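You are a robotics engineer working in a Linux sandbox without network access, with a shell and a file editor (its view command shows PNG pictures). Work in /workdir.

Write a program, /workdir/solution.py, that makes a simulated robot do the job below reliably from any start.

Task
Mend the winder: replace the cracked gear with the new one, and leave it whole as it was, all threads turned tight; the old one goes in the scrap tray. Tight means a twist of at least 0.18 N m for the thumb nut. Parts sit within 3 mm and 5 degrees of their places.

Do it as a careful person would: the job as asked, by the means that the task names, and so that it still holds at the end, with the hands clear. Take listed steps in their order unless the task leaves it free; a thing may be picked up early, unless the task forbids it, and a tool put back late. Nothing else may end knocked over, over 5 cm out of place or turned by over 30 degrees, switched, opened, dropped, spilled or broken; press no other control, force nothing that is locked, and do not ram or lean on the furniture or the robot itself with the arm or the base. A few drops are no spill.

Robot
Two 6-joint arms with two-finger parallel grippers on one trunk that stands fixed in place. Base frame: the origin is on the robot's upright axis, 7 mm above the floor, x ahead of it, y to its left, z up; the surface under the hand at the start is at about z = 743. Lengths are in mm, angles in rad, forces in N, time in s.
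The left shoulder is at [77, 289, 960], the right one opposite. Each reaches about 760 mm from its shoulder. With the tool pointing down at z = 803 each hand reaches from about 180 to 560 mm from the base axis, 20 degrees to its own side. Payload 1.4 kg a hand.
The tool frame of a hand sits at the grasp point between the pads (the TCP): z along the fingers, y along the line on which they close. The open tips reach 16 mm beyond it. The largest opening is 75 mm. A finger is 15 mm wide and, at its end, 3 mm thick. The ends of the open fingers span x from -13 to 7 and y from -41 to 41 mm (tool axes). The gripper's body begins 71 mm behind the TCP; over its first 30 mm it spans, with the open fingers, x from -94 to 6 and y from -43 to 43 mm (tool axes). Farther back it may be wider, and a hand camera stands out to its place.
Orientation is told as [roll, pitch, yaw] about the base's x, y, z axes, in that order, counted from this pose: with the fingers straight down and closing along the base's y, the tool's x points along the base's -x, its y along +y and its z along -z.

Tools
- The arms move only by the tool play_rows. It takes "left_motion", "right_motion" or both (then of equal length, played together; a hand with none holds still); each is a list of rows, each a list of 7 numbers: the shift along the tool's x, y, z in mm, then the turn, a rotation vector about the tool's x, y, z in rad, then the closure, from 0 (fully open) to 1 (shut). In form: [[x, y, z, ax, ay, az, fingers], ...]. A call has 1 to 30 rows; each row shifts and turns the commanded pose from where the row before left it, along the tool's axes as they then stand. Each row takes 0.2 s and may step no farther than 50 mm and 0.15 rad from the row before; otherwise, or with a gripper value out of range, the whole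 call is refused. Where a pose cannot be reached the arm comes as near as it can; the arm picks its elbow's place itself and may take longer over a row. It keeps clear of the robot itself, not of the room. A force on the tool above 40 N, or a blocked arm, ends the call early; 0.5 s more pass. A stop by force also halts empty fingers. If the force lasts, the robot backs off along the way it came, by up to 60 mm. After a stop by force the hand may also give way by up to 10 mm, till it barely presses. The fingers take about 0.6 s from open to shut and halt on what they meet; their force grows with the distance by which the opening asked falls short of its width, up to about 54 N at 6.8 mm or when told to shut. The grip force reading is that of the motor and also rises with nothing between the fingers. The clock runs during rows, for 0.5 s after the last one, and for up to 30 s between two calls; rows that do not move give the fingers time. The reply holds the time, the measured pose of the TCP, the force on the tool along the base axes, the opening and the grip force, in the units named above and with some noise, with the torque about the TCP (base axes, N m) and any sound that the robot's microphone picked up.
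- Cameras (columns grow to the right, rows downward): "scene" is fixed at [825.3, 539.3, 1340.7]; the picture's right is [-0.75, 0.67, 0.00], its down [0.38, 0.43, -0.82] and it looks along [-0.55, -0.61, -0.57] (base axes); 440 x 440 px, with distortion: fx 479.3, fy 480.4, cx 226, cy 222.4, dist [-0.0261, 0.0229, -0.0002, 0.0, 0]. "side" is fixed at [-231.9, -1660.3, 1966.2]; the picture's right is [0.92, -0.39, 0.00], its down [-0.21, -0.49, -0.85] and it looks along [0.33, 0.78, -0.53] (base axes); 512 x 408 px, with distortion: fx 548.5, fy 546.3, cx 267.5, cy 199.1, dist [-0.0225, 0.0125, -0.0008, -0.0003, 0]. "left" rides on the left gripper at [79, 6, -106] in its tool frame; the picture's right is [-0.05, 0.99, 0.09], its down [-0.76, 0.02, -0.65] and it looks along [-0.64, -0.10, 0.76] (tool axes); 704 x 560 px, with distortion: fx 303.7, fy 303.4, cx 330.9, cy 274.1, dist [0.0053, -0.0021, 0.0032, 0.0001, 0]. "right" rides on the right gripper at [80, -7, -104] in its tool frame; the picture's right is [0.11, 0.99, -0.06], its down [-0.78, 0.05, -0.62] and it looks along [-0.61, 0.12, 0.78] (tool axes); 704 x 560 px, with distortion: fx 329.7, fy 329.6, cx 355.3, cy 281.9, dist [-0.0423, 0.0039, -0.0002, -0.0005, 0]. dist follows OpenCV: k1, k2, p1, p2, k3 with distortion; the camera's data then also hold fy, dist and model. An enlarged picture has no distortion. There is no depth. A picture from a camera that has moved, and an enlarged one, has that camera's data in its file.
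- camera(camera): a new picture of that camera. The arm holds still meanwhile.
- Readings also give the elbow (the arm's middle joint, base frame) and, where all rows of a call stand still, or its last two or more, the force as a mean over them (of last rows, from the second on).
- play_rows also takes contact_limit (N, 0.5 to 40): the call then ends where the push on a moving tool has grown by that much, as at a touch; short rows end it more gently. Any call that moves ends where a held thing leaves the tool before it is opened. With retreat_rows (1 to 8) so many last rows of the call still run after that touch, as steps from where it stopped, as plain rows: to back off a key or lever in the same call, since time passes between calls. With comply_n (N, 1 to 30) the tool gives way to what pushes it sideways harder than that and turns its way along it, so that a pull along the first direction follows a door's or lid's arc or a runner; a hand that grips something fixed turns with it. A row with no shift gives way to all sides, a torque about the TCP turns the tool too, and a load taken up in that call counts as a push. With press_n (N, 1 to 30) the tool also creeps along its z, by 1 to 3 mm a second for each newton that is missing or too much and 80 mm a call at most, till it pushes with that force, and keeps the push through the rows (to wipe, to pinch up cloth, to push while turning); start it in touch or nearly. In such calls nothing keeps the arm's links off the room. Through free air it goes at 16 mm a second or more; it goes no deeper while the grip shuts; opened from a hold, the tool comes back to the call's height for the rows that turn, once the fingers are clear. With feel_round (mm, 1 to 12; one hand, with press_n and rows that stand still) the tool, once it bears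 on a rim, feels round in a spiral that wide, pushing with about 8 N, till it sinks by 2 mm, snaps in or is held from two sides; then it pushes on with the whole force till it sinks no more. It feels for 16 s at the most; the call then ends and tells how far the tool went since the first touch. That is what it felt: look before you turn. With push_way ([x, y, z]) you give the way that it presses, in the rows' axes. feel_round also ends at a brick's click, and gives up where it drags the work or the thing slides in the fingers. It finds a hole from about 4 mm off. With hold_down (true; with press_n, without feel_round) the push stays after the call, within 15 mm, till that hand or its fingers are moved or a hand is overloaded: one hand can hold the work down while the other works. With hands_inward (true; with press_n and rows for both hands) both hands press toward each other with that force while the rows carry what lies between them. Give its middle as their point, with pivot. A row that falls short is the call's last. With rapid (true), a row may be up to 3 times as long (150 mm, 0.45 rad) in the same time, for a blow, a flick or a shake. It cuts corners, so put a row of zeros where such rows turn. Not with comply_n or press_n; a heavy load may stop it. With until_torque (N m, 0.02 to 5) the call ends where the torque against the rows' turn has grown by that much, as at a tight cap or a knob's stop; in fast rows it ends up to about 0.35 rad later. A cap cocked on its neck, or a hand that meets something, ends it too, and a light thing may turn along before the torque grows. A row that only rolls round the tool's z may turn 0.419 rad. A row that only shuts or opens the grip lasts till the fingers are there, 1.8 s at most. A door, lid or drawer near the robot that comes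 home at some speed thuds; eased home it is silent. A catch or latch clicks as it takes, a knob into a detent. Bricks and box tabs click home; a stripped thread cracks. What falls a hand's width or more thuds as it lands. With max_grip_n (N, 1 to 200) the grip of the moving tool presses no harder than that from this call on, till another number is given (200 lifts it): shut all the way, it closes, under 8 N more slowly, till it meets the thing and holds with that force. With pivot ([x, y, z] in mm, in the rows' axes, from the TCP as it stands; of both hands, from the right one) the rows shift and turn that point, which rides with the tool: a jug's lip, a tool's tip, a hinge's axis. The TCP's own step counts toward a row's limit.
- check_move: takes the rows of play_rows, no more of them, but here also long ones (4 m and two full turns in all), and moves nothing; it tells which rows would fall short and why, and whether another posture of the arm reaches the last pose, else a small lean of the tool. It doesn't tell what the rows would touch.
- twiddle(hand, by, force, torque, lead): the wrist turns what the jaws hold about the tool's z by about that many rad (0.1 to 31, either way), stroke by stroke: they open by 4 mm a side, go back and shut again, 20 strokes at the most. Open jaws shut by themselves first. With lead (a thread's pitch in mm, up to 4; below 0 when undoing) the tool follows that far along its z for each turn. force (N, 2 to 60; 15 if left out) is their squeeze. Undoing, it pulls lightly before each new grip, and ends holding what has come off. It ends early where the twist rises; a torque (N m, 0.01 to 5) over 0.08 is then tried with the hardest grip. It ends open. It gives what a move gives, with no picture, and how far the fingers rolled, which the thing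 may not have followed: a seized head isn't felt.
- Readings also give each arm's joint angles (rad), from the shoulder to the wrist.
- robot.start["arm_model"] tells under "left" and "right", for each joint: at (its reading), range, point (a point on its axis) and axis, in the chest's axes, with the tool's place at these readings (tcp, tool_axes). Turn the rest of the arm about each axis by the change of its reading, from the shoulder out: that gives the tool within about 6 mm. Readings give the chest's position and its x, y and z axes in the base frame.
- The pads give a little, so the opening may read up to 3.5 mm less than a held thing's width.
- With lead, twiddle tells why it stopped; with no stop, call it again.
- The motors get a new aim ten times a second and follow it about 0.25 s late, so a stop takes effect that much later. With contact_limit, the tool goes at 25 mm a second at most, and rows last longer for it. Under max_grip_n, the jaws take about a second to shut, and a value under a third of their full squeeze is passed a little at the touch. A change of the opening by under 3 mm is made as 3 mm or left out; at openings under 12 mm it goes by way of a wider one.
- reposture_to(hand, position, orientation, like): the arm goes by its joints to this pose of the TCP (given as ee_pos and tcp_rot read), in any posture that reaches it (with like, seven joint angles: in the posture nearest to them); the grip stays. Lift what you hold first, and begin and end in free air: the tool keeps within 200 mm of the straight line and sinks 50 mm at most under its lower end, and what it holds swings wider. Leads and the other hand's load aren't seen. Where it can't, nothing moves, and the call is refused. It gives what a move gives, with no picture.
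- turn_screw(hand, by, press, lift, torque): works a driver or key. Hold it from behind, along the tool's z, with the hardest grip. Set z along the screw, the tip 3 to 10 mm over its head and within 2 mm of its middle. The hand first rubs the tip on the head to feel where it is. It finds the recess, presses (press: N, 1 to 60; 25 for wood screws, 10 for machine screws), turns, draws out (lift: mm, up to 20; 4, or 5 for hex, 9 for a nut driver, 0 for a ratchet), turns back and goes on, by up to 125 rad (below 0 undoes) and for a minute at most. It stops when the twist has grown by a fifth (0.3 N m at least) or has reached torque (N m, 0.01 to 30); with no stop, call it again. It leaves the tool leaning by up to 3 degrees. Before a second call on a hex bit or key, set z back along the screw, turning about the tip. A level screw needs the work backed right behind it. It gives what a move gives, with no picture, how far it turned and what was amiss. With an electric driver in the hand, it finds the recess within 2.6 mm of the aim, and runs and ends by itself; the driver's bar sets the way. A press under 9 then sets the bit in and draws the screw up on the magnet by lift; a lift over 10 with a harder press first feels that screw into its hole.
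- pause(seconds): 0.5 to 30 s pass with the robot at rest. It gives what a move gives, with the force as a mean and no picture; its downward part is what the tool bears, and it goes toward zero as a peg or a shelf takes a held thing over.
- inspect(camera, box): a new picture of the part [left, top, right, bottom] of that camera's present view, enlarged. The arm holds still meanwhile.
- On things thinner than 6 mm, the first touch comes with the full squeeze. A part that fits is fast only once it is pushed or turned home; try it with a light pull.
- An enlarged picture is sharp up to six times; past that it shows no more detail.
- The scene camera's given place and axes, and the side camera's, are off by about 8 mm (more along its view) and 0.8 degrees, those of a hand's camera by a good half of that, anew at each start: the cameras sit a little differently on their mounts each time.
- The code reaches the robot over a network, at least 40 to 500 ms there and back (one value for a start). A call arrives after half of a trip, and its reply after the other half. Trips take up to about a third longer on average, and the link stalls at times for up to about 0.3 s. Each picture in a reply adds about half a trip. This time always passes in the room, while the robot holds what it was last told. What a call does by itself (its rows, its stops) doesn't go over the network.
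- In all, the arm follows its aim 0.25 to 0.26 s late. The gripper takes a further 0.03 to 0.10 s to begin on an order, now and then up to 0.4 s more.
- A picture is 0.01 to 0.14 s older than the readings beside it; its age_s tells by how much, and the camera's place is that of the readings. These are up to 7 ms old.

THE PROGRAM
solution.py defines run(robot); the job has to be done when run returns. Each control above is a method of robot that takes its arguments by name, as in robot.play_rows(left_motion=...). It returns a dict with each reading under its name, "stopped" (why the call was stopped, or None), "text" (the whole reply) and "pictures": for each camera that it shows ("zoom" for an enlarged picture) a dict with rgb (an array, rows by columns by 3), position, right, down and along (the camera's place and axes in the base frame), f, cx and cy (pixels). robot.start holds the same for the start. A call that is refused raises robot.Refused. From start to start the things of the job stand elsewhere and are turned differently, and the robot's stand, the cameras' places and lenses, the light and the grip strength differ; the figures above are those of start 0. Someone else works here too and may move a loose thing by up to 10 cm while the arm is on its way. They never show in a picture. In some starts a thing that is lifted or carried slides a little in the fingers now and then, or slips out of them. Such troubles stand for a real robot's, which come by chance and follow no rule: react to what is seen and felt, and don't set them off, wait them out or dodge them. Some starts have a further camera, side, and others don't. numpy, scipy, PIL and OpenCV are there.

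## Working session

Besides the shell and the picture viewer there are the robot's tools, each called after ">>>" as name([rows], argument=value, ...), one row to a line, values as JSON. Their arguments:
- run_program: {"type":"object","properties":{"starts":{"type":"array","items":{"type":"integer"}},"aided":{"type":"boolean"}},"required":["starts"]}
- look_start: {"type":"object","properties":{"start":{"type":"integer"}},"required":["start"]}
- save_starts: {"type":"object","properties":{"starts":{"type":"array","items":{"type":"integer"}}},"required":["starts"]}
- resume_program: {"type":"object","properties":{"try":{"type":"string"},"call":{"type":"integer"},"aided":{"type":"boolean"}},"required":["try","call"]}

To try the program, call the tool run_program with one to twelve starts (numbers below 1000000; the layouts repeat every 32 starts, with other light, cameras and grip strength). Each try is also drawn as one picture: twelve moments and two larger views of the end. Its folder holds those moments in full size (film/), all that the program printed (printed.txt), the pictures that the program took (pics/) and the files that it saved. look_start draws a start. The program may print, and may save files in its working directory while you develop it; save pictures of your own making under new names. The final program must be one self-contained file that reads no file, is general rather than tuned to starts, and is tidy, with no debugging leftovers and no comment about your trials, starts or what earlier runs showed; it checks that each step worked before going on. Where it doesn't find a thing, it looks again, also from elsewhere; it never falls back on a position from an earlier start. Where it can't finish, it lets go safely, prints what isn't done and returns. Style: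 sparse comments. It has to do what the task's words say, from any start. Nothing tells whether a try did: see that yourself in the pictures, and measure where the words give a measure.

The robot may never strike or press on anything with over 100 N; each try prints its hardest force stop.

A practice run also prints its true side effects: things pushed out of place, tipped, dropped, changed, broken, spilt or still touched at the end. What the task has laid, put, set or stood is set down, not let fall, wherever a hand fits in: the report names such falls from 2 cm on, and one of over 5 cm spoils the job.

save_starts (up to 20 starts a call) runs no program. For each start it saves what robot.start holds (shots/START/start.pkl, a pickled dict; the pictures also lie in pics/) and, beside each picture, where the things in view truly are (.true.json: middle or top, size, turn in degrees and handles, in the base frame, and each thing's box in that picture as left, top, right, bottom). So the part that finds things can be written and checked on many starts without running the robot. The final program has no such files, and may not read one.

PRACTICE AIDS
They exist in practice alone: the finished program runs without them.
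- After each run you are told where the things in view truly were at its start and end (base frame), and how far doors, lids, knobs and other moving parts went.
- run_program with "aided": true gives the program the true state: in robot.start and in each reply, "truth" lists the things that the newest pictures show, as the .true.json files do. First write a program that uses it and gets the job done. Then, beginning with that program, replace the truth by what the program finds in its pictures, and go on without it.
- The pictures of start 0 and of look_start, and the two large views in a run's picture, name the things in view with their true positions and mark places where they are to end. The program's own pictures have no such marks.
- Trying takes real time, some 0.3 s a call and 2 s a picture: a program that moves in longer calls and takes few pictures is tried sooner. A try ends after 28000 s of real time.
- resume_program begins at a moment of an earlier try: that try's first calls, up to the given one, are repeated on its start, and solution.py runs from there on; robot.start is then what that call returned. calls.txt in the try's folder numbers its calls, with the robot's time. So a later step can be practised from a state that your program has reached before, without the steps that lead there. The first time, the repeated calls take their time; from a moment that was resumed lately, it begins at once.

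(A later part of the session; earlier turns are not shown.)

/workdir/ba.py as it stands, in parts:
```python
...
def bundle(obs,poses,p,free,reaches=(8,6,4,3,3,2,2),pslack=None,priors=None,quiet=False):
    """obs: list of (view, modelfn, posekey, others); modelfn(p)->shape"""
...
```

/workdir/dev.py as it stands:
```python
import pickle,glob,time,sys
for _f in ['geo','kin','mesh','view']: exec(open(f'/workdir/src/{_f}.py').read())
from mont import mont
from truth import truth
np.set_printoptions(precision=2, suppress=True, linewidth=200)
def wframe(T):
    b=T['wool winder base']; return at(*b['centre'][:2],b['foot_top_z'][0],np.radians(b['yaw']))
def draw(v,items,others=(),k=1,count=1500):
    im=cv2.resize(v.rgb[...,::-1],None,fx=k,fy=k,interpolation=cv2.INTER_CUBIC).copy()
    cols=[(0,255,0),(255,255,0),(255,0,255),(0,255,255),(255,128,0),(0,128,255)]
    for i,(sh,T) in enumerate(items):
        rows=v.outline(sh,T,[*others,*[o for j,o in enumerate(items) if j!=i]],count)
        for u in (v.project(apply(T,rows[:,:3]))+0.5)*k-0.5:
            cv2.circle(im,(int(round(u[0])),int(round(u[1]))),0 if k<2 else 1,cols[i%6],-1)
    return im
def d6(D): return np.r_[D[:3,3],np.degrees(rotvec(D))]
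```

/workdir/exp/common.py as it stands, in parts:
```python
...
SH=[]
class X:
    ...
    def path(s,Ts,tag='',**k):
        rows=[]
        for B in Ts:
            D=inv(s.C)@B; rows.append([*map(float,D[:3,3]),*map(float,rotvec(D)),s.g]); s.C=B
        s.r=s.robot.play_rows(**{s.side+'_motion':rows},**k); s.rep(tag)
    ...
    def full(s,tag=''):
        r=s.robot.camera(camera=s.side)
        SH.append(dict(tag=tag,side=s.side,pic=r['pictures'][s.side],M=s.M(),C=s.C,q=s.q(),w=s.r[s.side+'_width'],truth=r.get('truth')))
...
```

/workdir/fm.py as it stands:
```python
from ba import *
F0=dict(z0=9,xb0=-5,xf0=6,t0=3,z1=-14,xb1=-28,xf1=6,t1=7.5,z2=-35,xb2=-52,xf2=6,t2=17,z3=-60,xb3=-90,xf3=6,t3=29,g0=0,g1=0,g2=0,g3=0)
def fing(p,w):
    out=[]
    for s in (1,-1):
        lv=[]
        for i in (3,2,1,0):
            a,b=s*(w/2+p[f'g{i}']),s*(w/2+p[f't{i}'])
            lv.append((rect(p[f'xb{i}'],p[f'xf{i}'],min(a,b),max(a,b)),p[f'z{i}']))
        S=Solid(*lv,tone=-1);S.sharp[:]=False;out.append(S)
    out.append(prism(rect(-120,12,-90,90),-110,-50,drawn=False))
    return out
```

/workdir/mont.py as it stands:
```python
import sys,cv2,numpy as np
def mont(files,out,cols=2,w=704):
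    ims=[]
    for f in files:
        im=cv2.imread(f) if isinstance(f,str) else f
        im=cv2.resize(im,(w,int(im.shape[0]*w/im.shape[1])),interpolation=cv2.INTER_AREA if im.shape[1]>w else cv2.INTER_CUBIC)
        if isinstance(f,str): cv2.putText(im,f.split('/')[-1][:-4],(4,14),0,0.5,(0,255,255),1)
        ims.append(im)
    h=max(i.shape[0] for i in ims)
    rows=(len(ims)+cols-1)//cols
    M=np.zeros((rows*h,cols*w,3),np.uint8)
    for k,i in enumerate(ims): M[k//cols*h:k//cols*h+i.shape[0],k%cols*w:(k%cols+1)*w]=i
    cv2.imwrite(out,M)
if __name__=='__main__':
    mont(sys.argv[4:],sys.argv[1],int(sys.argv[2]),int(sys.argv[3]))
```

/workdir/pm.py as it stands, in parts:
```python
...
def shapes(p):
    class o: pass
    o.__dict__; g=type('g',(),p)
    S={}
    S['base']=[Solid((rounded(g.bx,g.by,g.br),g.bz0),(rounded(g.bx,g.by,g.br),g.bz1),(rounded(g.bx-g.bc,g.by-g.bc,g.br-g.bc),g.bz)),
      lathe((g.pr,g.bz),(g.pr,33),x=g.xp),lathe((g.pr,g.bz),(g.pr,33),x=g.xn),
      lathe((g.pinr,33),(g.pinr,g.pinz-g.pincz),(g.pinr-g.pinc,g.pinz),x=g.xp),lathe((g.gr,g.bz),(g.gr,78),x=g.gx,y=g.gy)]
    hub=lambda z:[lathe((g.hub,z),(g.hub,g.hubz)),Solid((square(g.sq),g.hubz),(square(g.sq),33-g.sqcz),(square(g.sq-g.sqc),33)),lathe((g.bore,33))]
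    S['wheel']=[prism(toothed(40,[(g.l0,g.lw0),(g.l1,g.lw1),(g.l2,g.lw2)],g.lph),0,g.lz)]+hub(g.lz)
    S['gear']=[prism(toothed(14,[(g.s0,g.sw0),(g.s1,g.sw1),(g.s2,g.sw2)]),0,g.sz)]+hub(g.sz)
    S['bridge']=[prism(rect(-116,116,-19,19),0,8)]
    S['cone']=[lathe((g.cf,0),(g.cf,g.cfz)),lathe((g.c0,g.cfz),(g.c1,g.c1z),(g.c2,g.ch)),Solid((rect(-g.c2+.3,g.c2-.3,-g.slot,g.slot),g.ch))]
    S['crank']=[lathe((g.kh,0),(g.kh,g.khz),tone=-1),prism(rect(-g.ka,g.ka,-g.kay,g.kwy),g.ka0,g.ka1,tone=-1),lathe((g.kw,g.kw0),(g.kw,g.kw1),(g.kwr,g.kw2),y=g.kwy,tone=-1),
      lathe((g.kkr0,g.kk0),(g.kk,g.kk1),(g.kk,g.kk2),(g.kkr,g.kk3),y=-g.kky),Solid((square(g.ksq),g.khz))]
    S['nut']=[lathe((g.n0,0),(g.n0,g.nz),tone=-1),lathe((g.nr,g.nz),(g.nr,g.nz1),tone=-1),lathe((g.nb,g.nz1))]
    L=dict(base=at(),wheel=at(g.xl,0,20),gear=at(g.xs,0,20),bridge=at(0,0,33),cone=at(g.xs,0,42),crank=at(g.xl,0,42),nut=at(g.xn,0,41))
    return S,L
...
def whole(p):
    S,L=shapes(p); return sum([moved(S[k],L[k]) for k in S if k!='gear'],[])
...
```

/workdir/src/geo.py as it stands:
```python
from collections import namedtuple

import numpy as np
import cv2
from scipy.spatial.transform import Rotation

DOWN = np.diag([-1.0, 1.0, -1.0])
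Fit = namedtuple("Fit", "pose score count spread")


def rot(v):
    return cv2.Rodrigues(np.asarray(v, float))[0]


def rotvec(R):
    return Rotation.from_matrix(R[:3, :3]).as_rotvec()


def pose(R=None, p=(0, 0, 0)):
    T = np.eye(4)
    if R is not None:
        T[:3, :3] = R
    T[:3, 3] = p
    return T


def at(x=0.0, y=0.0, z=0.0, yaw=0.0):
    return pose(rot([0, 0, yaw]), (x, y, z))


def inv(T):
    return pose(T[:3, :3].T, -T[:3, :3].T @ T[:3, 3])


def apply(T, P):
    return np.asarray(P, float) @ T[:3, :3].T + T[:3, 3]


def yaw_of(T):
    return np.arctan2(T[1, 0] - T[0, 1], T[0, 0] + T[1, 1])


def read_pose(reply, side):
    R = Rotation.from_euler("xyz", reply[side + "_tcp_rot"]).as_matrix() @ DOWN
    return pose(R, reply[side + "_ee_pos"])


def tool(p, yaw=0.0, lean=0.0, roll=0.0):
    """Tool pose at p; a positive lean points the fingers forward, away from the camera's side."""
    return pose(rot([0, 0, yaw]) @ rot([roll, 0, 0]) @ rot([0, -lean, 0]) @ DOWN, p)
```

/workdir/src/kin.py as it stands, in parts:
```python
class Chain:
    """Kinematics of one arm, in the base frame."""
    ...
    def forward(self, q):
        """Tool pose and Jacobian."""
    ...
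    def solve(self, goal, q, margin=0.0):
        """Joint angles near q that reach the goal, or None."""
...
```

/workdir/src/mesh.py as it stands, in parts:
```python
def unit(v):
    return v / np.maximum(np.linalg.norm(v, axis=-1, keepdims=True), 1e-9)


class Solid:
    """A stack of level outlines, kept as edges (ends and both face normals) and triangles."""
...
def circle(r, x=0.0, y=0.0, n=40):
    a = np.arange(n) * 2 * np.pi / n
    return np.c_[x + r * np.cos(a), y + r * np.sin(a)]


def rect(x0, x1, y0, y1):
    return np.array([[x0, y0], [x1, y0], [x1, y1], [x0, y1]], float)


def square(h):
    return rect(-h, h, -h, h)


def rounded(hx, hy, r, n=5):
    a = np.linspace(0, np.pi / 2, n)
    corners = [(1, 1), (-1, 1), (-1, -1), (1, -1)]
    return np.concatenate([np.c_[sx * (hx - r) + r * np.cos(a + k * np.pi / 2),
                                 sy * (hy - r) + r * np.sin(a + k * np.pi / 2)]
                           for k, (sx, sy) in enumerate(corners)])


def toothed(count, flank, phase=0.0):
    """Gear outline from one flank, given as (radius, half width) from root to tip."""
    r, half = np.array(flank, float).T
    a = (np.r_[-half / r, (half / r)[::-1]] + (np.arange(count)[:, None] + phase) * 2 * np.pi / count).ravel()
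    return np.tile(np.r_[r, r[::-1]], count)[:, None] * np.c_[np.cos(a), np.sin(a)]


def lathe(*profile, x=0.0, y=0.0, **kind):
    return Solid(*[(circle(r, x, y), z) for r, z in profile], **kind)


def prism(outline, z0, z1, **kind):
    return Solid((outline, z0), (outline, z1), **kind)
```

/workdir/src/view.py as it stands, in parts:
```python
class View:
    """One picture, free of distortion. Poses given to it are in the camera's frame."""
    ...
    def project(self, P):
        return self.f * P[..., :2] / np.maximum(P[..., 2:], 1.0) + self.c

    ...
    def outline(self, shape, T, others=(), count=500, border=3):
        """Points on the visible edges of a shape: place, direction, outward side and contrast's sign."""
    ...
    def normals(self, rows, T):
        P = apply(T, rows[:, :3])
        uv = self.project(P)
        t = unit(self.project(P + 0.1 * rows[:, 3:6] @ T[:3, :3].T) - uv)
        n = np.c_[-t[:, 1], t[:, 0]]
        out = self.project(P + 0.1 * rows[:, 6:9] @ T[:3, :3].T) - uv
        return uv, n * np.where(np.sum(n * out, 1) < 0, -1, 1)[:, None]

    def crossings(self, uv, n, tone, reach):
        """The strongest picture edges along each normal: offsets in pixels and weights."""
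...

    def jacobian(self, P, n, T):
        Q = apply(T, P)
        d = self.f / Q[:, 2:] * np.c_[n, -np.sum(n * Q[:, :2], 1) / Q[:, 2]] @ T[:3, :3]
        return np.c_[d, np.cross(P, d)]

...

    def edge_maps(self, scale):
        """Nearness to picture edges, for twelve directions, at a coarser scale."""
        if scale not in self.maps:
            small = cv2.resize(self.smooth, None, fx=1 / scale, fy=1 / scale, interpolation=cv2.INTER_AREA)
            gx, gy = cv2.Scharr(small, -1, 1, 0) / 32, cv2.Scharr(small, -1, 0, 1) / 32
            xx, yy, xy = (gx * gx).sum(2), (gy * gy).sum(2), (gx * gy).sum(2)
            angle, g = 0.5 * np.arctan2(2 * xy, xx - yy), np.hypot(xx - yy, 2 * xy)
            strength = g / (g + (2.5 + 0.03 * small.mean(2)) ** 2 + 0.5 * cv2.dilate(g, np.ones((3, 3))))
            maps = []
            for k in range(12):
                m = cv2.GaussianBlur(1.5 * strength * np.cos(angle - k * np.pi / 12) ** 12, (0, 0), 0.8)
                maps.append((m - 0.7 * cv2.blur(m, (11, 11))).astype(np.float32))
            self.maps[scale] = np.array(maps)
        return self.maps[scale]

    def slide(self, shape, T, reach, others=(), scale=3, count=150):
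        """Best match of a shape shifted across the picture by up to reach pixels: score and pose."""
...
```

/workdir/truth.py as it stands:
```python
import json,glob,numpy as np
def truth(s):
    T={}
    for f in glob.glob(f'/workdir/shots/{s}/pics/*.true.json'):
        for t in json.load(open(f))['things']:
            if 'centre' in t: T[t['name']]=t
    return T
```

```bash
cd /workdir; grep -h RES runs/006*/log.txt
```

```text
RES joint 2 0 [ 1.  1.  1. -1.  1. -1.] mean [-1.7  0.2 -1.1  3.1 -3.5  3.3 -0.4  0.   0.1] sd [1.8 2.  2.1 2.1 2.  2.1 0.5 0.5 0.4]
RES joint 6 0 [-1.  1.  1. -1. -1. -1.] mean [ 0.1 -1.2 -0.5  2.3  0.6  2.3 -0.3 -0.   0.5] sd [1.9 1.8 4.4 2.2 2.9 3.1 1.1 0.5 0.8]
RES vert 3 15 [ 1.  1.  1. -1.  1.  1.] mean [-3.7 -0.8 -3.6  9.6 -4.4 -0.9 -0.8 -0.9  0.9] sd [0.6 1.8 1.9 1.9 2.1 2.2 0.4 0.2 0.6]
RES vert 6 15 [ 1.  1.  1. -1.  1.  1.] mean [-4.8 -0.9 -5.3  9.3 -5.  -2.5 -0.  -1.1  1.4] sd [1.6 1.6 3.3 1.9 1.9 1.8 0.6 0.3 0.3]
RES vert 12 15 [ 1.  1.  1. -1.  1.  1.] mean [-7.5  0.7 -4.1  7.2 -6.8 -4.8  0.1 -1.9  0.6] sd [1.2 1.7 3.4 3.9 1.  1.8 0.3 0.6 0.6]
RES vert 4 8 [-1.  1.  1. -1. -1. -1.] mean [-4.3  0.9  0.7  2.4 -1.5 -2.5 -0.5 -1.6 -0.5] sd [0.6 2.9 3.5 3.6 1.5 1.1 0.3 0.3 0.2]
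RES dither 0 0 [ 1.  1.  1. -1. -1. -1.] mean [-3.1  4.   6.2 -4.1 -0.9 -1.7 -1.3 -1.4 -2.8] sd [2.  5.3 5.5 4.3 3.8 1.8 1.1 0.7 1.5]
RES joint 2 0 [-1.  1.  1. -1.  1. -1.] mean [ 2.2  5.6 -4.   5.  -4.2  3.6 -0.6  1.5 -0.7] sd [1.8 2.5 2.8 2.6 2.2 2.3 0.5 0.4 1. ]
RES joint 6 0 [ 1.  1.  1. -1.  1. -1.] mean [ 0.6  2.9 -0.2  6.4  0.2  6.3 -1.9  0.1 -1. ] sd [2.3 2.1 4.3 3.4 2.1 2.3 0.8 0.4 0.9]
RES vert 3 15 [ 1.  1.  1. -1.  1.  1.] mean [ 1.7 -2.8 -0.1 10.4  0.8  1.3 -2.3  0.1  0.5] sd [2.4 2.3 2.1 2.2 2.1 3.1 0.7 0.6 0.7]
RES vert 6 15 [ 1.  1.  1. -1.  1.  1.] mean [ 3.   1.4 -5.5 12.4  0.9  2.4 -1.3  0.7  0.6] sd [1.5 3.1 3.8 3.4 3.2 3.2 0.7 0.4 0.5]
RES vert 12 15 [-1.  1.  1. -1. -1. -1.] mean [ 6.9  1.4 -1.6  8.   5.8  9.1 -1.8  1.2 -0.2] sd [1.7 2.5 3.3 2.5 1.6 1.4 0.7 0.4 0.2]
RES vert 4 8 [ 1.  1.  1. -1.  1.  1.] mean [ 6.2  5.  -0.4  5.1  3.1  4.9 -1.9  1.3 -1.5] sd [2.4 3.6 2.8 2.5 1.8 2.5 0.8 0.7 0.6]
RES dither 0 0 [ 1.  1.  1. -1.  1.  1.] mean [ 4.4  5.3  5.1 -2.   5.   7.5 -2.1  0.5 -2.7] sd [1.8 2.9 3.  2.9 3.8 3.3 1.3 0.7 0.7]
```

```bash
cd /workdir; cat > exp/fit_parts.py <<'E'
from fm import *
p=pickle.load(open('p1.pkl','rb'));p.update(slot=.8,ch=87,c1z=84,c2=16,nr=13.5,n0=9,nz=6,gx=106,gy=54);M=whole(p);F=pickle.load(open('f2.pkl','rb'))
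for k in F:
    if k[0]=='x': F[k]+=.8
    if k[0]=='z': F[k]-=1
obs=[];poses={};meta={};gobs=[];gposes={}
gear=lambda p:shapes(p)[0]['gear']
for st in (0,14):
    d=f'runs/006_start{st}';W=wframe(truth(st));SH=pickle.load(open(d+'/shots.pkl','rb'))
    for i,s in enumerate(SH):
        v=View(s['pic'])
        if s['tag']=='fing':
            T0=inv(v.pose)@s['M'];sh=fing(F,s['w'])
            sc,T=max([v.slide(sh,at(z=z)@T0,100) for z in range(-15,16,3)],key=lambda x:x[0]);f=v.fit(sh,T,np.array([5,5,5,.005,.005,.005]),prior=T0,reaches=(12,6,3,2));mount=f.pose;print('mount',f.score,d6(inv(T0)@mount));continue
        oth=[(fing(F,s['w']),mount)];cam=s['M']@inv(mount)
        if s['tag']=='all':
            T=inv(cam)@W
            sc,T1=max([v.slide(M,T@at(yaw=a),90,oth,scale=4) for a in (-0.06,0,0.06)],key=lambda x:x[0])
            f=v.fit(M,T1,np.array([20,20,20,.1,.1,.1]),oth,reaches=(20,12,6,3,2))
            poses[st,i]=f.pose;obs.append((v,whole,(st,i),oth));meta[st,i]=(st,s['side'],s['M'],s['q'],mount,W)
        if s['tag']=='new gear':
            g=truth(st)['new gear'];T=inv(cam)@at(*g['centre'][:2],W[2,3],np.radians(g['yaw']))
            sc,T1=max([v.slide(gear(p),at(z=z)@T@at(yaw=a),200,oth,scale=5) for a in (-0.06,0,0.06) for z in (-10,-5,0,5,10)],key=lambda x:x[0])
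            f=v.fit(gear(p),T1,np.array([20,20,20,.05,.05,.1]),oth,reaches=(20,12,6,3,2));gposes[st,i]=f.pose;gobs.append((v,gear,(st,i),oth));print(round(sc,2),round(f.score,2),end='; ')
free=[k for k in P0 if k not in 'l1 s0 s1 s2 sw0 sw1 sw2 sz hub hubz lring sq sqc sqcz bore slot'.split()]
p,poses=bundle(obs,poses,p,free,reaches=(6,4,3,3,2,2))
p,gposes=bundle(gobs,gposes,p,'s0 s2 sw0 sw1 sw2 sz hub hubz sq sqc sqcz bore'.split(),reaches=(14,12,10,8,6,4,3,3,2,2))
pickle.dump(p,open('p2.pkl','wb'));pickle.dump([(*meta[k],poses[k]) for k in poses],open('cal.pkl','wb'))
ims=[draw(v,[(gear(p),gposes[k])],o,count=2500) for v,_,k,o in [gobs[i] for i in (1,3,7)]]
ims+=[s['pic']['rgb'][...,::-1] for s in SH if s['tag']=='scrap tray'][1:]
mont(ims,'/tmp/m.png',3,640)
E
./py exp/fit_parts.py
cat > exp/fit_arm.py <<'E'
from dev import *
from scipy.optimize import least_squares
C=pickle.load(open('cal.pkl','rb'))
for st in (0,14):
  for h in ('left','right'):
    ch=Chain(pickle.load(open(f'shots/{st}/start.pkl','rb')),h)
    D=[(ch.solve(M,q),W@inv(T)@mount) for s,side,M,q,mount,W,T in C if s==st and side==h]
    for name,use in [('offs',[]),('flex',[6,7,8]),('flex+tool',[6,7,8,9,10,11,12,13,14]),('all',range(6,21))]:
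        sd=np.r_[[.04]*6,[1e-6]*15];full=np.r_[[.04]*6,[.03]*3,[1.5]*3,[.006]*3,[2]*3,[.01]*3];sd[list(use)]=full[list(use)];sd[15:18]=1;sd[20]=.01
        def res(x,raw=False):
            x=x*sd;out=[]
            for q,T in D:
                _,J=ch.forward(q);lever=(J[:3]+np.cross(J[3:].T,T[:3,:3]@[-44,0,-150]).T)[2]/400
                A=pose(rot(x[18:21]),x[15:18])@ch.forward(q+x[:6]-np.r_[0,x[6:9],x[8],0]*lever)[0]@pose(rot(x[12:15]),x[9:12])
                out.append(np.r_[T[:3,3]-A[:3,3],200*rotvec(T@inv(A))])
            return np.array(out) if raw else np.r_[np.ravel(out),x/sd]
        r=least_squares(res,np.zeros(21))
        print(st,h,name,res(r.x,1).std(0),(r.x*sd*np.r_[[1000]*9,1,1,1,[1000]*3,1,1,1,[1000]*3]).round(1).tolist() if name in('flex','all') else '')
E
./py exp/fit_arm.py
```

```text
mount 0.8471725341382391 [-3.8   3.32  0.05 -0.13 -0.17  0.38]
0.09 0.15; 0.08 0.17; 0.1 0.6; 0.1 0.6; mount 0.8921720285639371 [-2.87 -1.22  7.23  0.29 -0.25  0.17]
mount 0.88946085454588 [-2.5   5.25  3.61  0.11 -0.01 -0.11]
0.1 0.54; 0.1 0.17; 0.1 0.55; 0.12 0.55; mount 0.8657458119893793 [ 1.61  1.6  -4.98  0.02  0.15  0.07]
score 0.7419400425119992
bx=120.19, by=68.13, br=15.42, bz0=2.84, bz1=15.83, bz=18.17, bc=1.94, xl=-27.09, xs=54.90, xp=104.22, xn=-102.22, pr=8.47, pinr=4.76, pinz=44.59, pinc=1.44, pincz=3.50?, l0=56.32, l2=62.84, lw0=2.66, lw1=2.08, lw2=0.90, lz=10.10, lph=0.00, cf=28.22, cfz=4.02, c0=22.06, c1=17.66, c1z=83.98?, c2=16.16, ch=87.32, kh=14.19, khz=13.16, ka=7.00, ka0=3.52, ka1=11.75, kay=41.49, kw=11.98, kwy=29.01, kw0=4.26, kw1=17.00, kw2=20.21, kwr=8.97, kk=8.03, kky=34.10, kk0=12.66?, kk1=19.73?, kk2=36.10, kk3=40.22, kkr0=5.99, kkr=5.54, ksq=7.34, n0=8.73, nz=4.23, nr=13.12, nz1=20.03, nb=4.19, gx=106.06, gy=54.02, gr=1.31
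score 0.5398728971741579
s0=17.25, s2=23.75, sw0=2.61, sw1=2.04, sw2=0.83, sz=10.00, hub=10.52, hubz=22.62, sq=7.37, sqc=1.13, sqcz=2.58?, bore=4.23
0 left offs [1.13 1.09 0.7  0.66 0.52 0.69] 
0 left flex [1.11 1.01 0.69 0.58 0.49 0.69] [-4.2, -3.6, 3.6, 7.6, 31.4, 4.2, 6.7, 10.3, 22.8, 0.0, -0.0, 0.0, -0.0, 0.0, 0.0, -0.5, -3.5, 0.5, 0.0, -0.0, -6.0]
0 left flex+tool [1.08 0.84 0.66 0.49 0.48 0.68] 
0 left all [0.7  0.82 0.44 0.44 0.41 0.66] [-16.8, -2.7, 10.7, 0.5, 26.2, -3.9, 3.6, 7.1, 13.6, 1.2, -0.6, 0.0, 2.4, 3.2, 0.5, 0.3, 0.1, -0.0, 6.2, -3.0, -8.5]
0 right offs [0.69 0.84 0.68 0.79 0.5  0.65] 
0 right flex [0.58 0.8  0.56 0.76 0.4  0.65] [-9.8, -23.0, 5.3, -4.7, -17.9, -26.6, 11.3, 18.6, 30.4, 0.0, 0.0, 0.0, -0.0, 0.0, -0.0, 0.6, -1.3, 0.0, 0.0, 0.0, 8.9]
0 right flex+tool [0.54 0.76 0.57 0.74 0.42 0.65] 
0 right all [0.46 0.7  0.63 0.72 0.42 0.65] [-7.6, -11.8, -2.2, -2.6, -14.0, -21.5, 6.1, 18.3, 28.8, 0.8, -0.1, -0.6, -1.0, 1.0, -0.4, 0.5, -0.4, -0.0, 2.8, -0.6, 11.9]
14 left offs [1.5  1.05 1.52 0.7  0.69 0.64] 
14 left flex [1.44 0.78 0.77 0.73 0.66 0.64] [38.3, -50.6, 10.8, -68.6, 4.0, 35.6, 37.2, 18.5, 17.6, 0.0, -0.0, 0.0, -0.0, 0.0, 0.0, -1.1, 0.4, -0.3, 0.0, -0.0, 32.0]
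14 left flex+tool [1.4  0.7  0.74 0.58 0.63 0.63] 
14 left all [1.37 0.71 0.56 0.48 0.56 0.63] [0.9, -21.1, 2.9, -70.9, -3.1, 30.7, 25.2, 17.1, 10.0, 1.2, -0.7, -0.0, 1.1, 3.5, -0.2, -0.0, 0.3, 0.0, -2.0, -12.9, 1.7]
14 right offs [0.74 0.98 0.64 1.24 0.57 0.73] 
14 right flex [0.49 0.95 0.6  1.15 0.47 0.73] [-32.7, -15.6, 5.9, 29.3, 0.3, 15.5, 4.5, 27.6, 39.2, 0.0, -0.0, -0.0, -0.0, -0.0, 0.0, 1.0, -0.2, 0.1, -0.0, 0.0, 26.3]
14 right flex+tool [0.42 0.85 0.6  1.15 0.38 0.73] 
14 right all [0.44 0.84 0.59 1.2  0.4  0.72] [-28.3, -12.2, 9.1, 27.2, 3.1, 15.3, 2.1, 22.6, 39.8, 0.9, -0.4, -0.9, -3.3, -0.8, 0.6, 0.9, -0.3, 0.0, -1.2, 1.5, 22.3]
```

View /tmp/m.png

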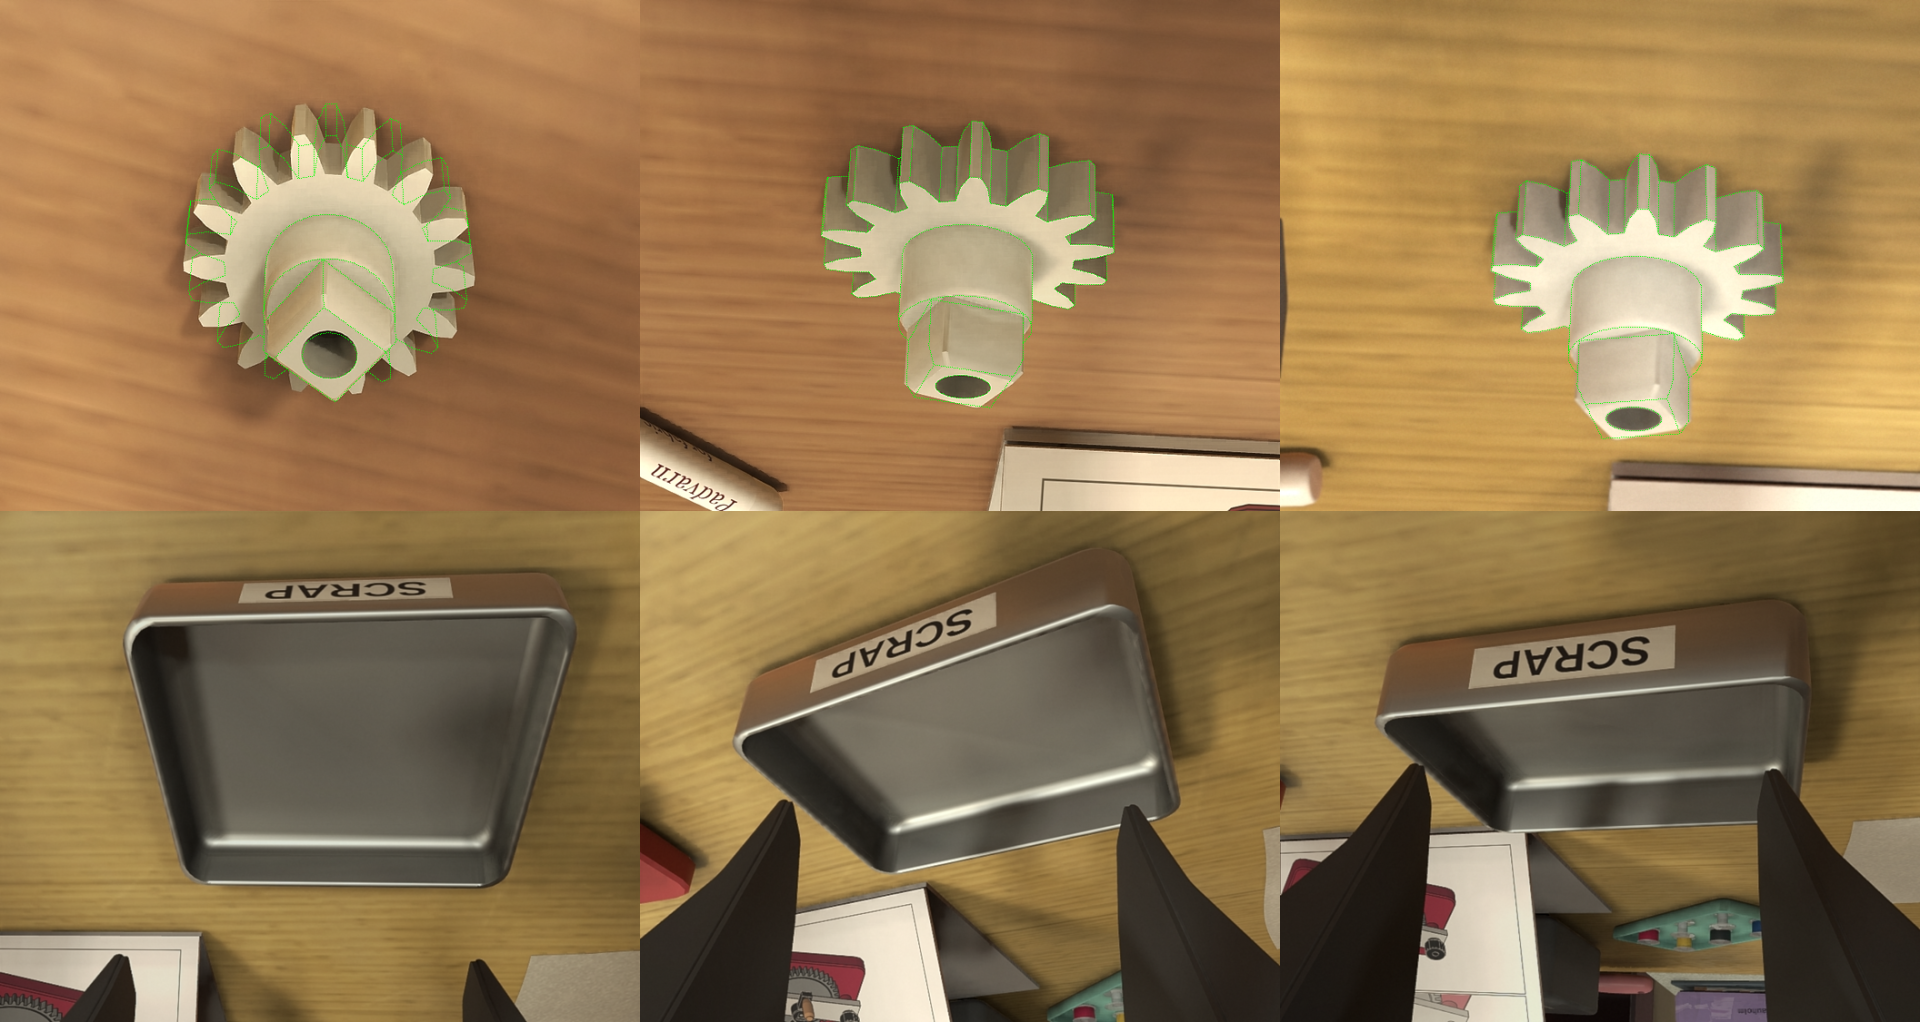

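```bash
cd /workdir; sed -i 's/(g.s2,g.sw2)\]),0,g.sz)/(g.s2,g.sw2)],0.5),0,g.sz)/; s/lathe((g.kh,0),(g.kh,g.khz),tone/lathe((15,0),(15,12),(g.kh,g.khz),tone/' pm.py; sed -i 's/p.update(slot=.8/p.update(sq=7,hub=10.5,hubz=22,bore=4.2,kh=14,khz=13,ksq=7.4,slot=.8/' exp/fit_parts.py; ./py exp/fit_parts.py | tail -5
cat > /tmp/t.py <<'E'
from dev import *
ims=[]
for st in range(12):
    d=pickle.load(open(f'shots/{st}/start.pkl','rb'));W=wframe(truth(st))
    v=View(d['pictures']['right']);x,y=np.meshgrid(np.arange(-400,520,2.),np.arange(260,-260,-2.))
    uv=v.project(apply(inv(v.pose)@W,np.dstack([x,y,0*x]))).astype(np.float32)
    im=cv2.remap(v.rgb[...,::-1],uv[...,0],uv[...,1],cv2.INTER_LINEAR)
    for a in range(-400,520,100):
        for b in range(-200,260,100): cv2.circle(im,((a+400)//2,(260-b)//2),1,(0,255,0),-1)
    ims.append(im)
mont(ims,'/tmp/m.png',4,460)
E
./py /tmp/t.py
```

```text
0.22 0.65; 0.2 0.66; 0.23 0.63; 0.25 0.62; mount 0.8657458119893793 [ 1.61  1.6  -4.98  0.02  0.15  0.07]
score 0.7442149090691679
bx=120.19, by=68.13, br=15.41, bz0=2.81, bz1=15.80, bz=18.14, bc=1.94, xl=-27.10, xs=54.90, xp=104.20, xn=-102.22, pr=8.50, pinr=4.81, pinz=44.56, pinc=1.50, pincz=3.65?, l0=56.32, l2=62.84, lw0=2.65, lw1=2.08, lw2=0.91, lz=10.08, lph=0.00, cf=28.22, cfz=3.99, c0=22.06, c1=17.66, c1z=83.93?, c2=16.17, ch=87.27, kh=14.05, khz=13.11, ka=7.00, ka0=3.48, ka1=11.91, kay=41.46, kw=11.98, kwy=29.02, kw0=4.22, kw1=16.96, kw2=20.17, kwr=8.97, kk=8.03, kky=34.09, kk0=12.62?, kk1=19.73?, kk2=36.08, kk3=40.20, kkr0=5.99, kkr=5.53, ksq=7.35, n0=8.78, nz=4.23, nr=13.12, nz1=20.01, nb=4.19, gx=106.07, gy=54.04, gr=1.31
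score 0.7436166363366866
s0=17.24, s2=23.75, sw0=2.61, sw1=2.03, sw2=0.83, sz=10.00, hub=10.53, hubz=21.80, sq=6.88, sqc=0.95, sqcz=1.35, bore=4.24
```

View /tmp/m.png

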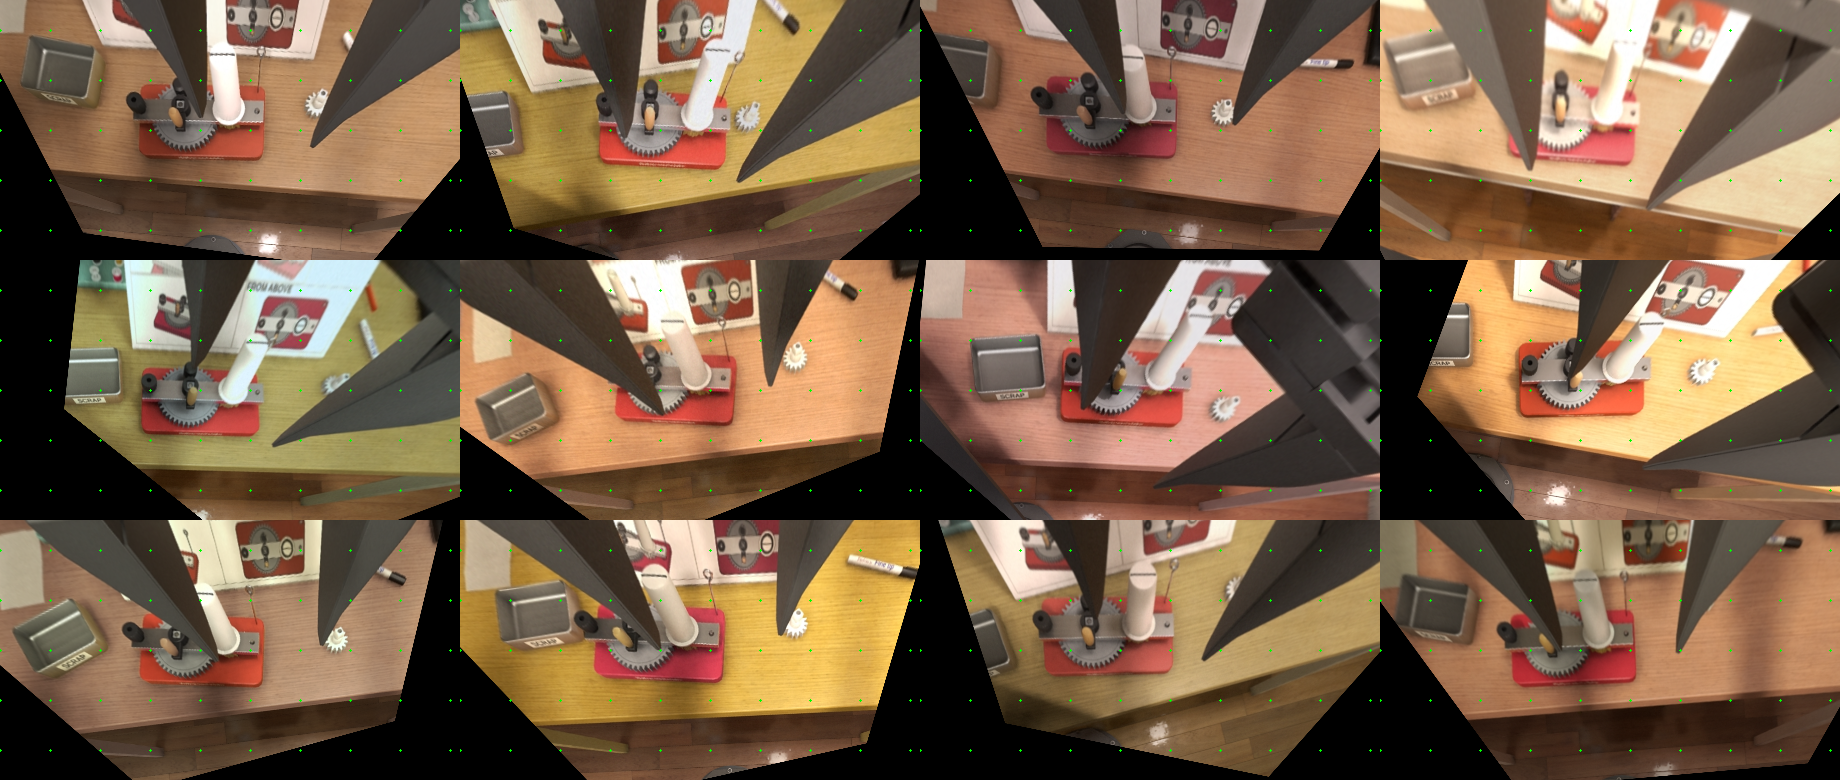

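```bash
cd /workdir; mkdir -p old; cp -r src old/src0; sed -i "s#/workdir/src/#/workdir/old/src0/#" dev.py
cat > src/kin.py <<'E'


class Chain:
    """One arm: swing, three bends in an upright plane, wrist roll and spin."""

    def __init__(self, start, side):
        m = start["arm_model"][side]
        used = [i for i, a in enumerate(m["axis"]) if np.any(a)]
        chest = pose(np.array(start["chest axes"]).T, start["chest position"])
        points = apply(chest, np.array(m["point"])[used])
        axes = unit(np.array(m["axis"])[used] @ chest[:3, :3].T)
        self.foot = np.r_[points[0, :2], points[1, 2]]
        swing = np.arctan2(-axes[1, 0], axes[1, 1])
        plane = inv(at(*self.foot, swing))
        points, axes = apply(plane, points), axes @ plane[:3, :3].T
        tcp = plane @ chest @ pose(rot(rotvec(np.array(m["tool_axes"]).T)), m["tcp"])
        along = np.linalg.lstsq(np.c_[axes[4], -axes[5]], points[5] - points[4], rcond=None)[0]
        wrist = points[4] + along[0] * axes[4]
        pitch, roll, spin = self.wrist_angles(tcp[:3, :3])
        self.shoulder = points[1, 0]
        self.upper, self.fore = np.linalg.norm(np.diff(points[1:4], axis=0), axis=1)
        self.drop = rot([0, -pitch, 0]) @ (wrist - points[3]) * [1, 0, 1]
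        self.wrist = apply(inv(tcp), wrist)
        self.tip = pose(DOWN) @ pose(p=-self.wrist)
        signs = np.sign([axes[0, 2], *axes[1:4, 1], axes[4] @ rot([0, pitch, 0])[:, 0], -axes[5] @ tcp[:3, 2]])
        spans = np.array(m["range"])[used] - np.array(m["at"])[used, None]
        self.low, self.high = np.sort(self.solve(inv(plane) @ tcp)[:, None] + signs[:, None] * spans).T
        self.low[2] = max(self.low[2], 0.2)

    @staticmethod
    def wrist_angles(R):
        R = R @ DOWN
        return np.arctan2(R[0, 2], R[2, 2]), np.arcsin(np.clip(-R[1, 2], -1, 1)), np.arctan2(R[1, 0], R[1, 1])

    def frames(self, q):
        links = [at(*self.foot, q[0]), pose(rot([0, q[1], 0]), (self.shoulder, 0, 0)),
                 pose(rot([0, q[2], 0]), (self.upper, 0, 0)), pose(rot([0, q[3], 0]), (self.fore, 0, 0)),
                 pose(rot([q[4], 0, 0]), self.drop), at(yaw=q[5]), self.tip]
        return list(accumulate(links, np.matmul))

    def forward(self, q):
        return self.frames(q)[-1]

    def jacobian(self, q):
        *joints, tip = self.frames(q)
        axes = np.array([T[:3, k] for T, k in zip(joints, (2, 1, 1, 1, 0, 2))])
        return np.c_[np.cross(axes, [tip[:3, 3] - T[:3, 3] for T in joints]), axes].T

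    def solve(self, goal):
        """Joint angles for a tool pose; out of reach, the elbow comes out straight."""
        w = apply(goal, self.wrist) - self.foot
        swing = np.arctan2(w[1], w[0])
        pitch, roll, spin = self.wrist_angles(rot([0, 0, -swing]) @ goal[:3, :3])
        x, _, z = np.array([np.hypot(w[0], w[1]) - self.shoulder, 0, w[2]]) - rot([0, pitch, 0]) @ self.drop
        bend = np.arccos(np.clip((x * x + z * z - self.upper ** 2 - self.fore ** 2) / (2 * self.upper * self.fore), -1, 1))
        lift = np.arctan2(-z, x) - np.arctan2(self.fore * np.sin(bend), self.upper + self.fore * np.cos(bend))
        return np.array([swing, lift, bend, pitch - lift - bend, roll, spin])

    def room(self, q):
        return min((q - self.low).min(), (self.high - q).min())
E
python3 - <<'E'
s=open('/workdir/src/geo.py').read()
s=s.replace("from collections import namedtuple\n","from itertools import accumulate\n").replace('Fit = namedtuple("Fit", "pose score count spread")\n','')
s=s.replace("def read_pose","""def tilt_of(T):
    return np.arccos(np.clip(T[2, 2], -1, 1))


def wrap(angle, period=2 * np.pi):
    return (angle + period / 2) % period - period / 2


def gap(A, B):
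    \"\"\"Shift and turn, in the outer axes, that take B to A.\"\"\"
    return np.r_[A[:3, 3] - B[:3, 3], rotvec(A[:3, :3] @ B[:3, :3].T)]


def nudge(T, step, about=None):
    about = T[:3, 3] if about is None else about
    R = rot(step[3:])
    return pose(R, about - R @ about + step[:3]) @ T


def read_pose""")
open('/workdir/src/geo.py','w').write(s)
s=open('/workdir/src/view.py').read()
a=s.index("    def jacobian");b=s.index("    def edge_maps")
s=s[:a]+s[b:]
s+='''

class Guess:
    """A shape's pose in the camera's frame, to be refined. Slack is its spread about the prior."""

    def __init__(self, shape, T, slack, held=False, prior=None, about=(0, 0, 0)):
        self.shape, self.pose, self.slack, self.held = shape, T, np.array(slack, float), held
        self.prior = T if prior is None else prior
        self.about = pose(p=about)
        self.score, self.count = 0.0, 0

    def offset(self):
        return gap(self.pose @ self.about, self.prior @ self.about)


def refine(views, guesses, axes, hiders=(), sway=None, pivot=np.zeros(3), reaches=(12, 6, 3), count=300):
    """Fits the guesses to the pictures' edges. Slacks count along the given axes; sway is the slack of
    the camera itself, about the pivot. Returns how the scene moved in the camera's frame, and how surely."""
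    n = 6 * len(guesses)
    turn = np.kron(np.eye(2), axes)
    slacks = [g.slack for g in guesses] + [np.full(6, 1e-5) if sway is None else sway]
    stiff = block_diag(*[turn @ np.diag(1 / np.square(s)) @ turn.T for s in slacks])
    scene = np.eye(4)
    for reach in reaches:
        found = []
        for view in views:
            for i, g in enumerate(guesses):
                rows = view.outline(g.shape, g.pose, [*hiders, *[(o.shape, o.pose) for o in guesses if o is not g]], count)
                if len(rows) > 3:
                    uv, normal = view.normals(rows, g.pose)
                    found.append((view, i, rows[:, :3], uv, normal, *view.crossings(uv, normal, rows[:, 9], reach)))
        for width in np.geomspace(reach / 2, reach / 4, 5):
            H = stiff.copy()
            b = -stiff @ np.concatenate([g.offset() for g in guesses] + [gap(scene @ pose(p=pivot), pose(p=pivot))])
            matches = [[] for _ in guesses]
            for view, i, P, uv, normal, offset, weight in found:
                g = guesses[i]
                Q = apply(g.pose, P)
                r = offset - np.sum((view.project(Q) - uv) * normal, 1)[:, None]
                w = weight ** 2 * np.exp(-0.5 * (r / width) ** 2)
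                w /= (w.sum(1, keepdims=True) + 0.2) * (3 * width) ** 2
                d = view.f / Q[:, 2:] * np.c_[normal, -np.sum(normal * Q[:, :2], 1) / Q[:, 2]]
                J = np.c_[d, np.cross(Q - (g.pose @ g.about)[:3, 3], d), np.c_[d, np.cross(Q - pivot, d)] * (not g.held)]
                k = np.r_[6 * i:6 * i + 6, n:n + 6]
                H[np.ix_(k, k)] += J.T @ (J * w.sum(1)[:, None])
                b[k] += J.T @ (w * r).sum(1)
                matches[i].extend((weight * np.exp(-0.5 * (r / 1.3) ** 2)).max(1))
            step = np.linalg.solve(H, b)
            shift = nudge(np.eye(4), step[n:], pivot)
            scene = shift @ scene
            for g, own, match in zip(guesses, step[:n].reshape(-1, 6), matches):
                g.pose = nudge(g.pose, own, (g.pose @ g.about)[:3, 3])
                g.score, g.count = float(np.mean(match)) if match else 0.0, len(match)
                if not g.held:
                    g.pose, g.prior = shift @ g.pose, shift @ g.prior
    return scene, np.sqrt(np.diag(turn.T @ np.linalg.inv(H)[n:, n:] @ turn))
'''
open('/workdir/src/view.py','w').write(s)
E
sed -i 's/^from scipy.spatial.transform import Rotation/from scipy.linalg import block_diag\n&/' src/geo.py
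cat > src/shapes.py <<'E'


WHEEL_X, GEAR_X, STUD_X, PIN_X = -27.0, 55.0, -102.0, 104.0
SMALL_FLANK = [(17.2, 2.6), (21.0, 2.0), (23.7, 0.8)]


def drive_hub():
    return [lathe((10.5, 10), (10.5, 21.8)), Solid((square(6.9), 21.8), (square(6.9), 31.7), (square(5.95), 33)),
            lathe((4.25, 33))]


def base_shape():
    plate = Solid((rounded(120, 68, 15.5), 3), (rounded(120, 68, 15.5), 16), (rounded(118, 66, 13.5), 18))
    pillars = [lathe((8.5, 18), (8.5, 33), x=x) for x in (STUD_X, PIN_X)]
    washers = [lathe((8, 18), (8, 20), x=GEAR_X)]
    axles = [lathe((3.9, 20), (3.9, 50.5), (2.9, 52), x=x) for x in (WHEEL_X, GEAR_X)]
    pin = lathe((4.6, 33), (4.6, 41.5), (3.3, 44.6), x=PIN_X)
    stud = lathe((3.9, 33), (3.9, 50), (3, 51), x=STUD_X)
    return [plate, *pillars, *washers, *axles, pin, stud, lathe((1.4, 18), (1.4, 78), x=106, y=54)]


def wheel_shape():
    return [prism(toothed(40, [(56.3, 2.65), (60.0, 2.08), (62.8, 0.9)]), 0, 10), *drive_hub()]


def gear_shape():
    return [prism(toothed(14, SMALL_FLANK, 0.5), 0, 10), *drive_hub()]


def bridge_shape():
    holes = [lathe((r, 8), x=x) for x, r in ((WHEEL_X, 11.2), (GEAR_X, 11.2), (STUD_X, 4.6), (PIN_X, 5.3))]
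    return [prism(rect(-116, 116, -19, 19), 0, 8), *holes]


def cone_shape():
    return [lathe((28.1, 0), (28.1, 4)), lathe((22, 4), (17.6, 84), (16.1, 87.2)), Solid((rect(-16, 16, -0.8, 0.8), 87.4))]


def crank_shape():
    return [lathe((15, 0), (15, 12), (14, 13), tone=-1), prism(rect(-7, 7, -41.7, 29), 3.5, 11.7, tone=-1),
            lathe((12, 4), (12, 17), (9, 20), y=29, tone=-1), Solid((square(7.35), 13)),
            lathe((6, 12), (8, 19.7), (8, 36), (5.5, 40), y=-34)]


def nut_shape():
    return [lathe((8.8, 0), (8.8, 5), tone=-1), lathe((13.2, 5), (13.2, 20), tone=-1), lathe((4.2, 20))]


def tray_shape():
    return [prism(rounded(65, 50, 12), 1, 27), Solid((rounded(62, 47, 9), 27.5))]


def finger_shape(opening):
    levels = [(-61, -89, 3.7, 29.3), (-36, -55, 2.2, 17.7), (-11.6, -30.8, 0.75, 7.8), (16, -7.2, 0.1, 2.95)]
    fingers = [Solid(*[(rect(back, 5.1, *sorted(s * (opening / 2 + np.array([inner, outer])))), z)
                       for z, back, inner, outer in levels], tone=-1) for s in (1, -1)]
    for finger in fingers:
        finger.sharp[:] = False
    return [*fingers, prism(rect(-120, 8, -90, 90), -100, -54, drawn=False)]
E
cat > lib.py <<'E'
import pickle,glob,time,sys,os
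for _f in ['geo','kin','mesh','view','shapes','hand','things','sight','plan','job']:
    if os.path.exists(f'/workdir/src/{_f}.py'): exec(compile(open(f'/workdir/src/{_f}.py').read(),f'/workdir/src/{_f}.py','exec'))
from mont import mont
from truth import truth
np.set_printoptions(precision=2, suppress=True, linewidth=200)
def wframe(T):
    b=T['wool winder base']; return at(*b['centre'][:2],b['foot_top_z'][0],np.radians(b['yaw']))
def draw(v,items,others=(),k=1,count=1000):
    im=cv2.resize(v.rgb[...,::-1],None,fx=k,fy=k,interpolation=cv2.INTER_CUBIC).copy()
    cols=[(0,255,0),(255,255,0),(255,0,255),(0,255,255),(255,128,0),(0,128,255)]
    for i,(sh,T) in enumerate(items):
        rows=v.outline(sh,T,[*others,*[o for j,o in enumerate(items) if j!=i]],count)
        for u in (v.project(apply(T,rows[:,:3]))+0.5)*k-0.5:
            cv2.circle(im,(int(round(u[0])),int(round(u[1]))),0 if k<2 else 1,cols[i%6],-1)
    return im
def d6(D): return np.r_[D[:3,3],np.degrees(rotvec(D))]
E
cat > /tmp/t.py <<'E'
from lib import *
import dev
for st in (0,14):
    S=pickle.load(open(f'shots/{st}/start.pkl','rb'))
    for h in ('left','right'):
        ch=Chain(S,h);q=ch.solve(read_pose(S,h));print(ch.foot,ch.shoulder,ch.upper,ch.fore,ch.drop,ch.wrist,q,ch.low,ch.high,gap(ch.forward(q),read_pose(S,h)))
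    d=f'runs/005_start{st}';SH=pickle.load(open(d+'/shots.pkl','rb'));D=pickle.load(open(d+'/d.pkl','rb'));A=[];B=[]
    for tag,qc,qm,qr,F,Tq,Mm,i in D:
        q=ch.solve(Mm);A.append(ch.solve(SH[i]['C'])-q);B.append(-ch.jacobian(q).T@np.r_[np.array(F)/1000,Tq])
    A=np.array(A);B=np.array(B)
    for j in range(6):
        k=np.polyfit(A[:,j],B[:,j],1);print(j,k,np.std(B[:,j]-np.polyval(k,A[:,j])).round(3),end=' | ')
    print()
E
./py /tmp/t.py
```

```text
[ 60.1 300.1 959.9] 20.002478150137833 263.9891096238632 252.27116363151774 [ -0.02   0.   -73.93] [ -44.08   -0.   -166.33] [-0.56 -1.27  1.2   0.06 -0.01  0.55] [-3.02 -3.11  0.2  -2.87 -1.54 -2.06] [2.58 0.49 2.81 0.21 1.54 2.06] [-0. -0.  0.  0.  0. -0.]
[  60.1 -299.9  959.9] 20.00013439984434 263.9846397046616 252.19912767493867 [ -0.03  -0.   -73.92] [ -43.96    0.01 -166.29] [ 0.49 -1.4   1.36  0.02  0.   -0.48] [-2.58 -3.11  0.2  -2.87 -1.54 -2.06] [3.02 0.49 2.81 0.21 1.54 2.06] [ 0. -0.  0.  0. -0. -0.]
0 [42.1  -0.12] 0.212 | 1 [43.38 -0.41] 0.414 | 2 [41.73 -0.39] 0.612 | 3 [14.12 -0.45] 0.409 | 4 [-1.9  -0.03] 0.084 | 5 [8.82 0.03] 0.048 | 
[ 60.  299.9 960.1] 20.033962790150653 263.9704907750106 252.2946095341714 [ -0.03   0.   -73.99] [ -43.99    0.04 -166.24] [-0.56 -1.28  1.19  0.08 -0.02  0.54] [-3.02 -3.11  0.2  -2.87 -1.54 -2.06] [2.58 0.49 2.81 0.21 1.54 2.06] [-0.  0.  0.  0.  0. -0.]
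[  60.  -300.1  960.1] 19.961211428281274 264.0392584446488 252.25435576021277 [  0.    -0.   -73.91] [ -44.01    0.05 -166.36] [ 0.69 -1.44  1.25  0.18  0.02 -0.67] [-2.58 -3.11  0.2  -2.87 -1.54 -2.06] [3.02 0.49 2.81 0.2  1.54 2.06] [-0.  0. -0.  0. -0. -0.]
0 [33.71 -0.05] 0.206 | 1 [43.71 -0.16] 0.379 | 2 [50.44 -0.09] 0.446 | 3 [17.38 -0.02] 0.316 | 4 [-2.42 -0.02] 0.087 | 5 [7.34 0.  ] 0.046 | 
```

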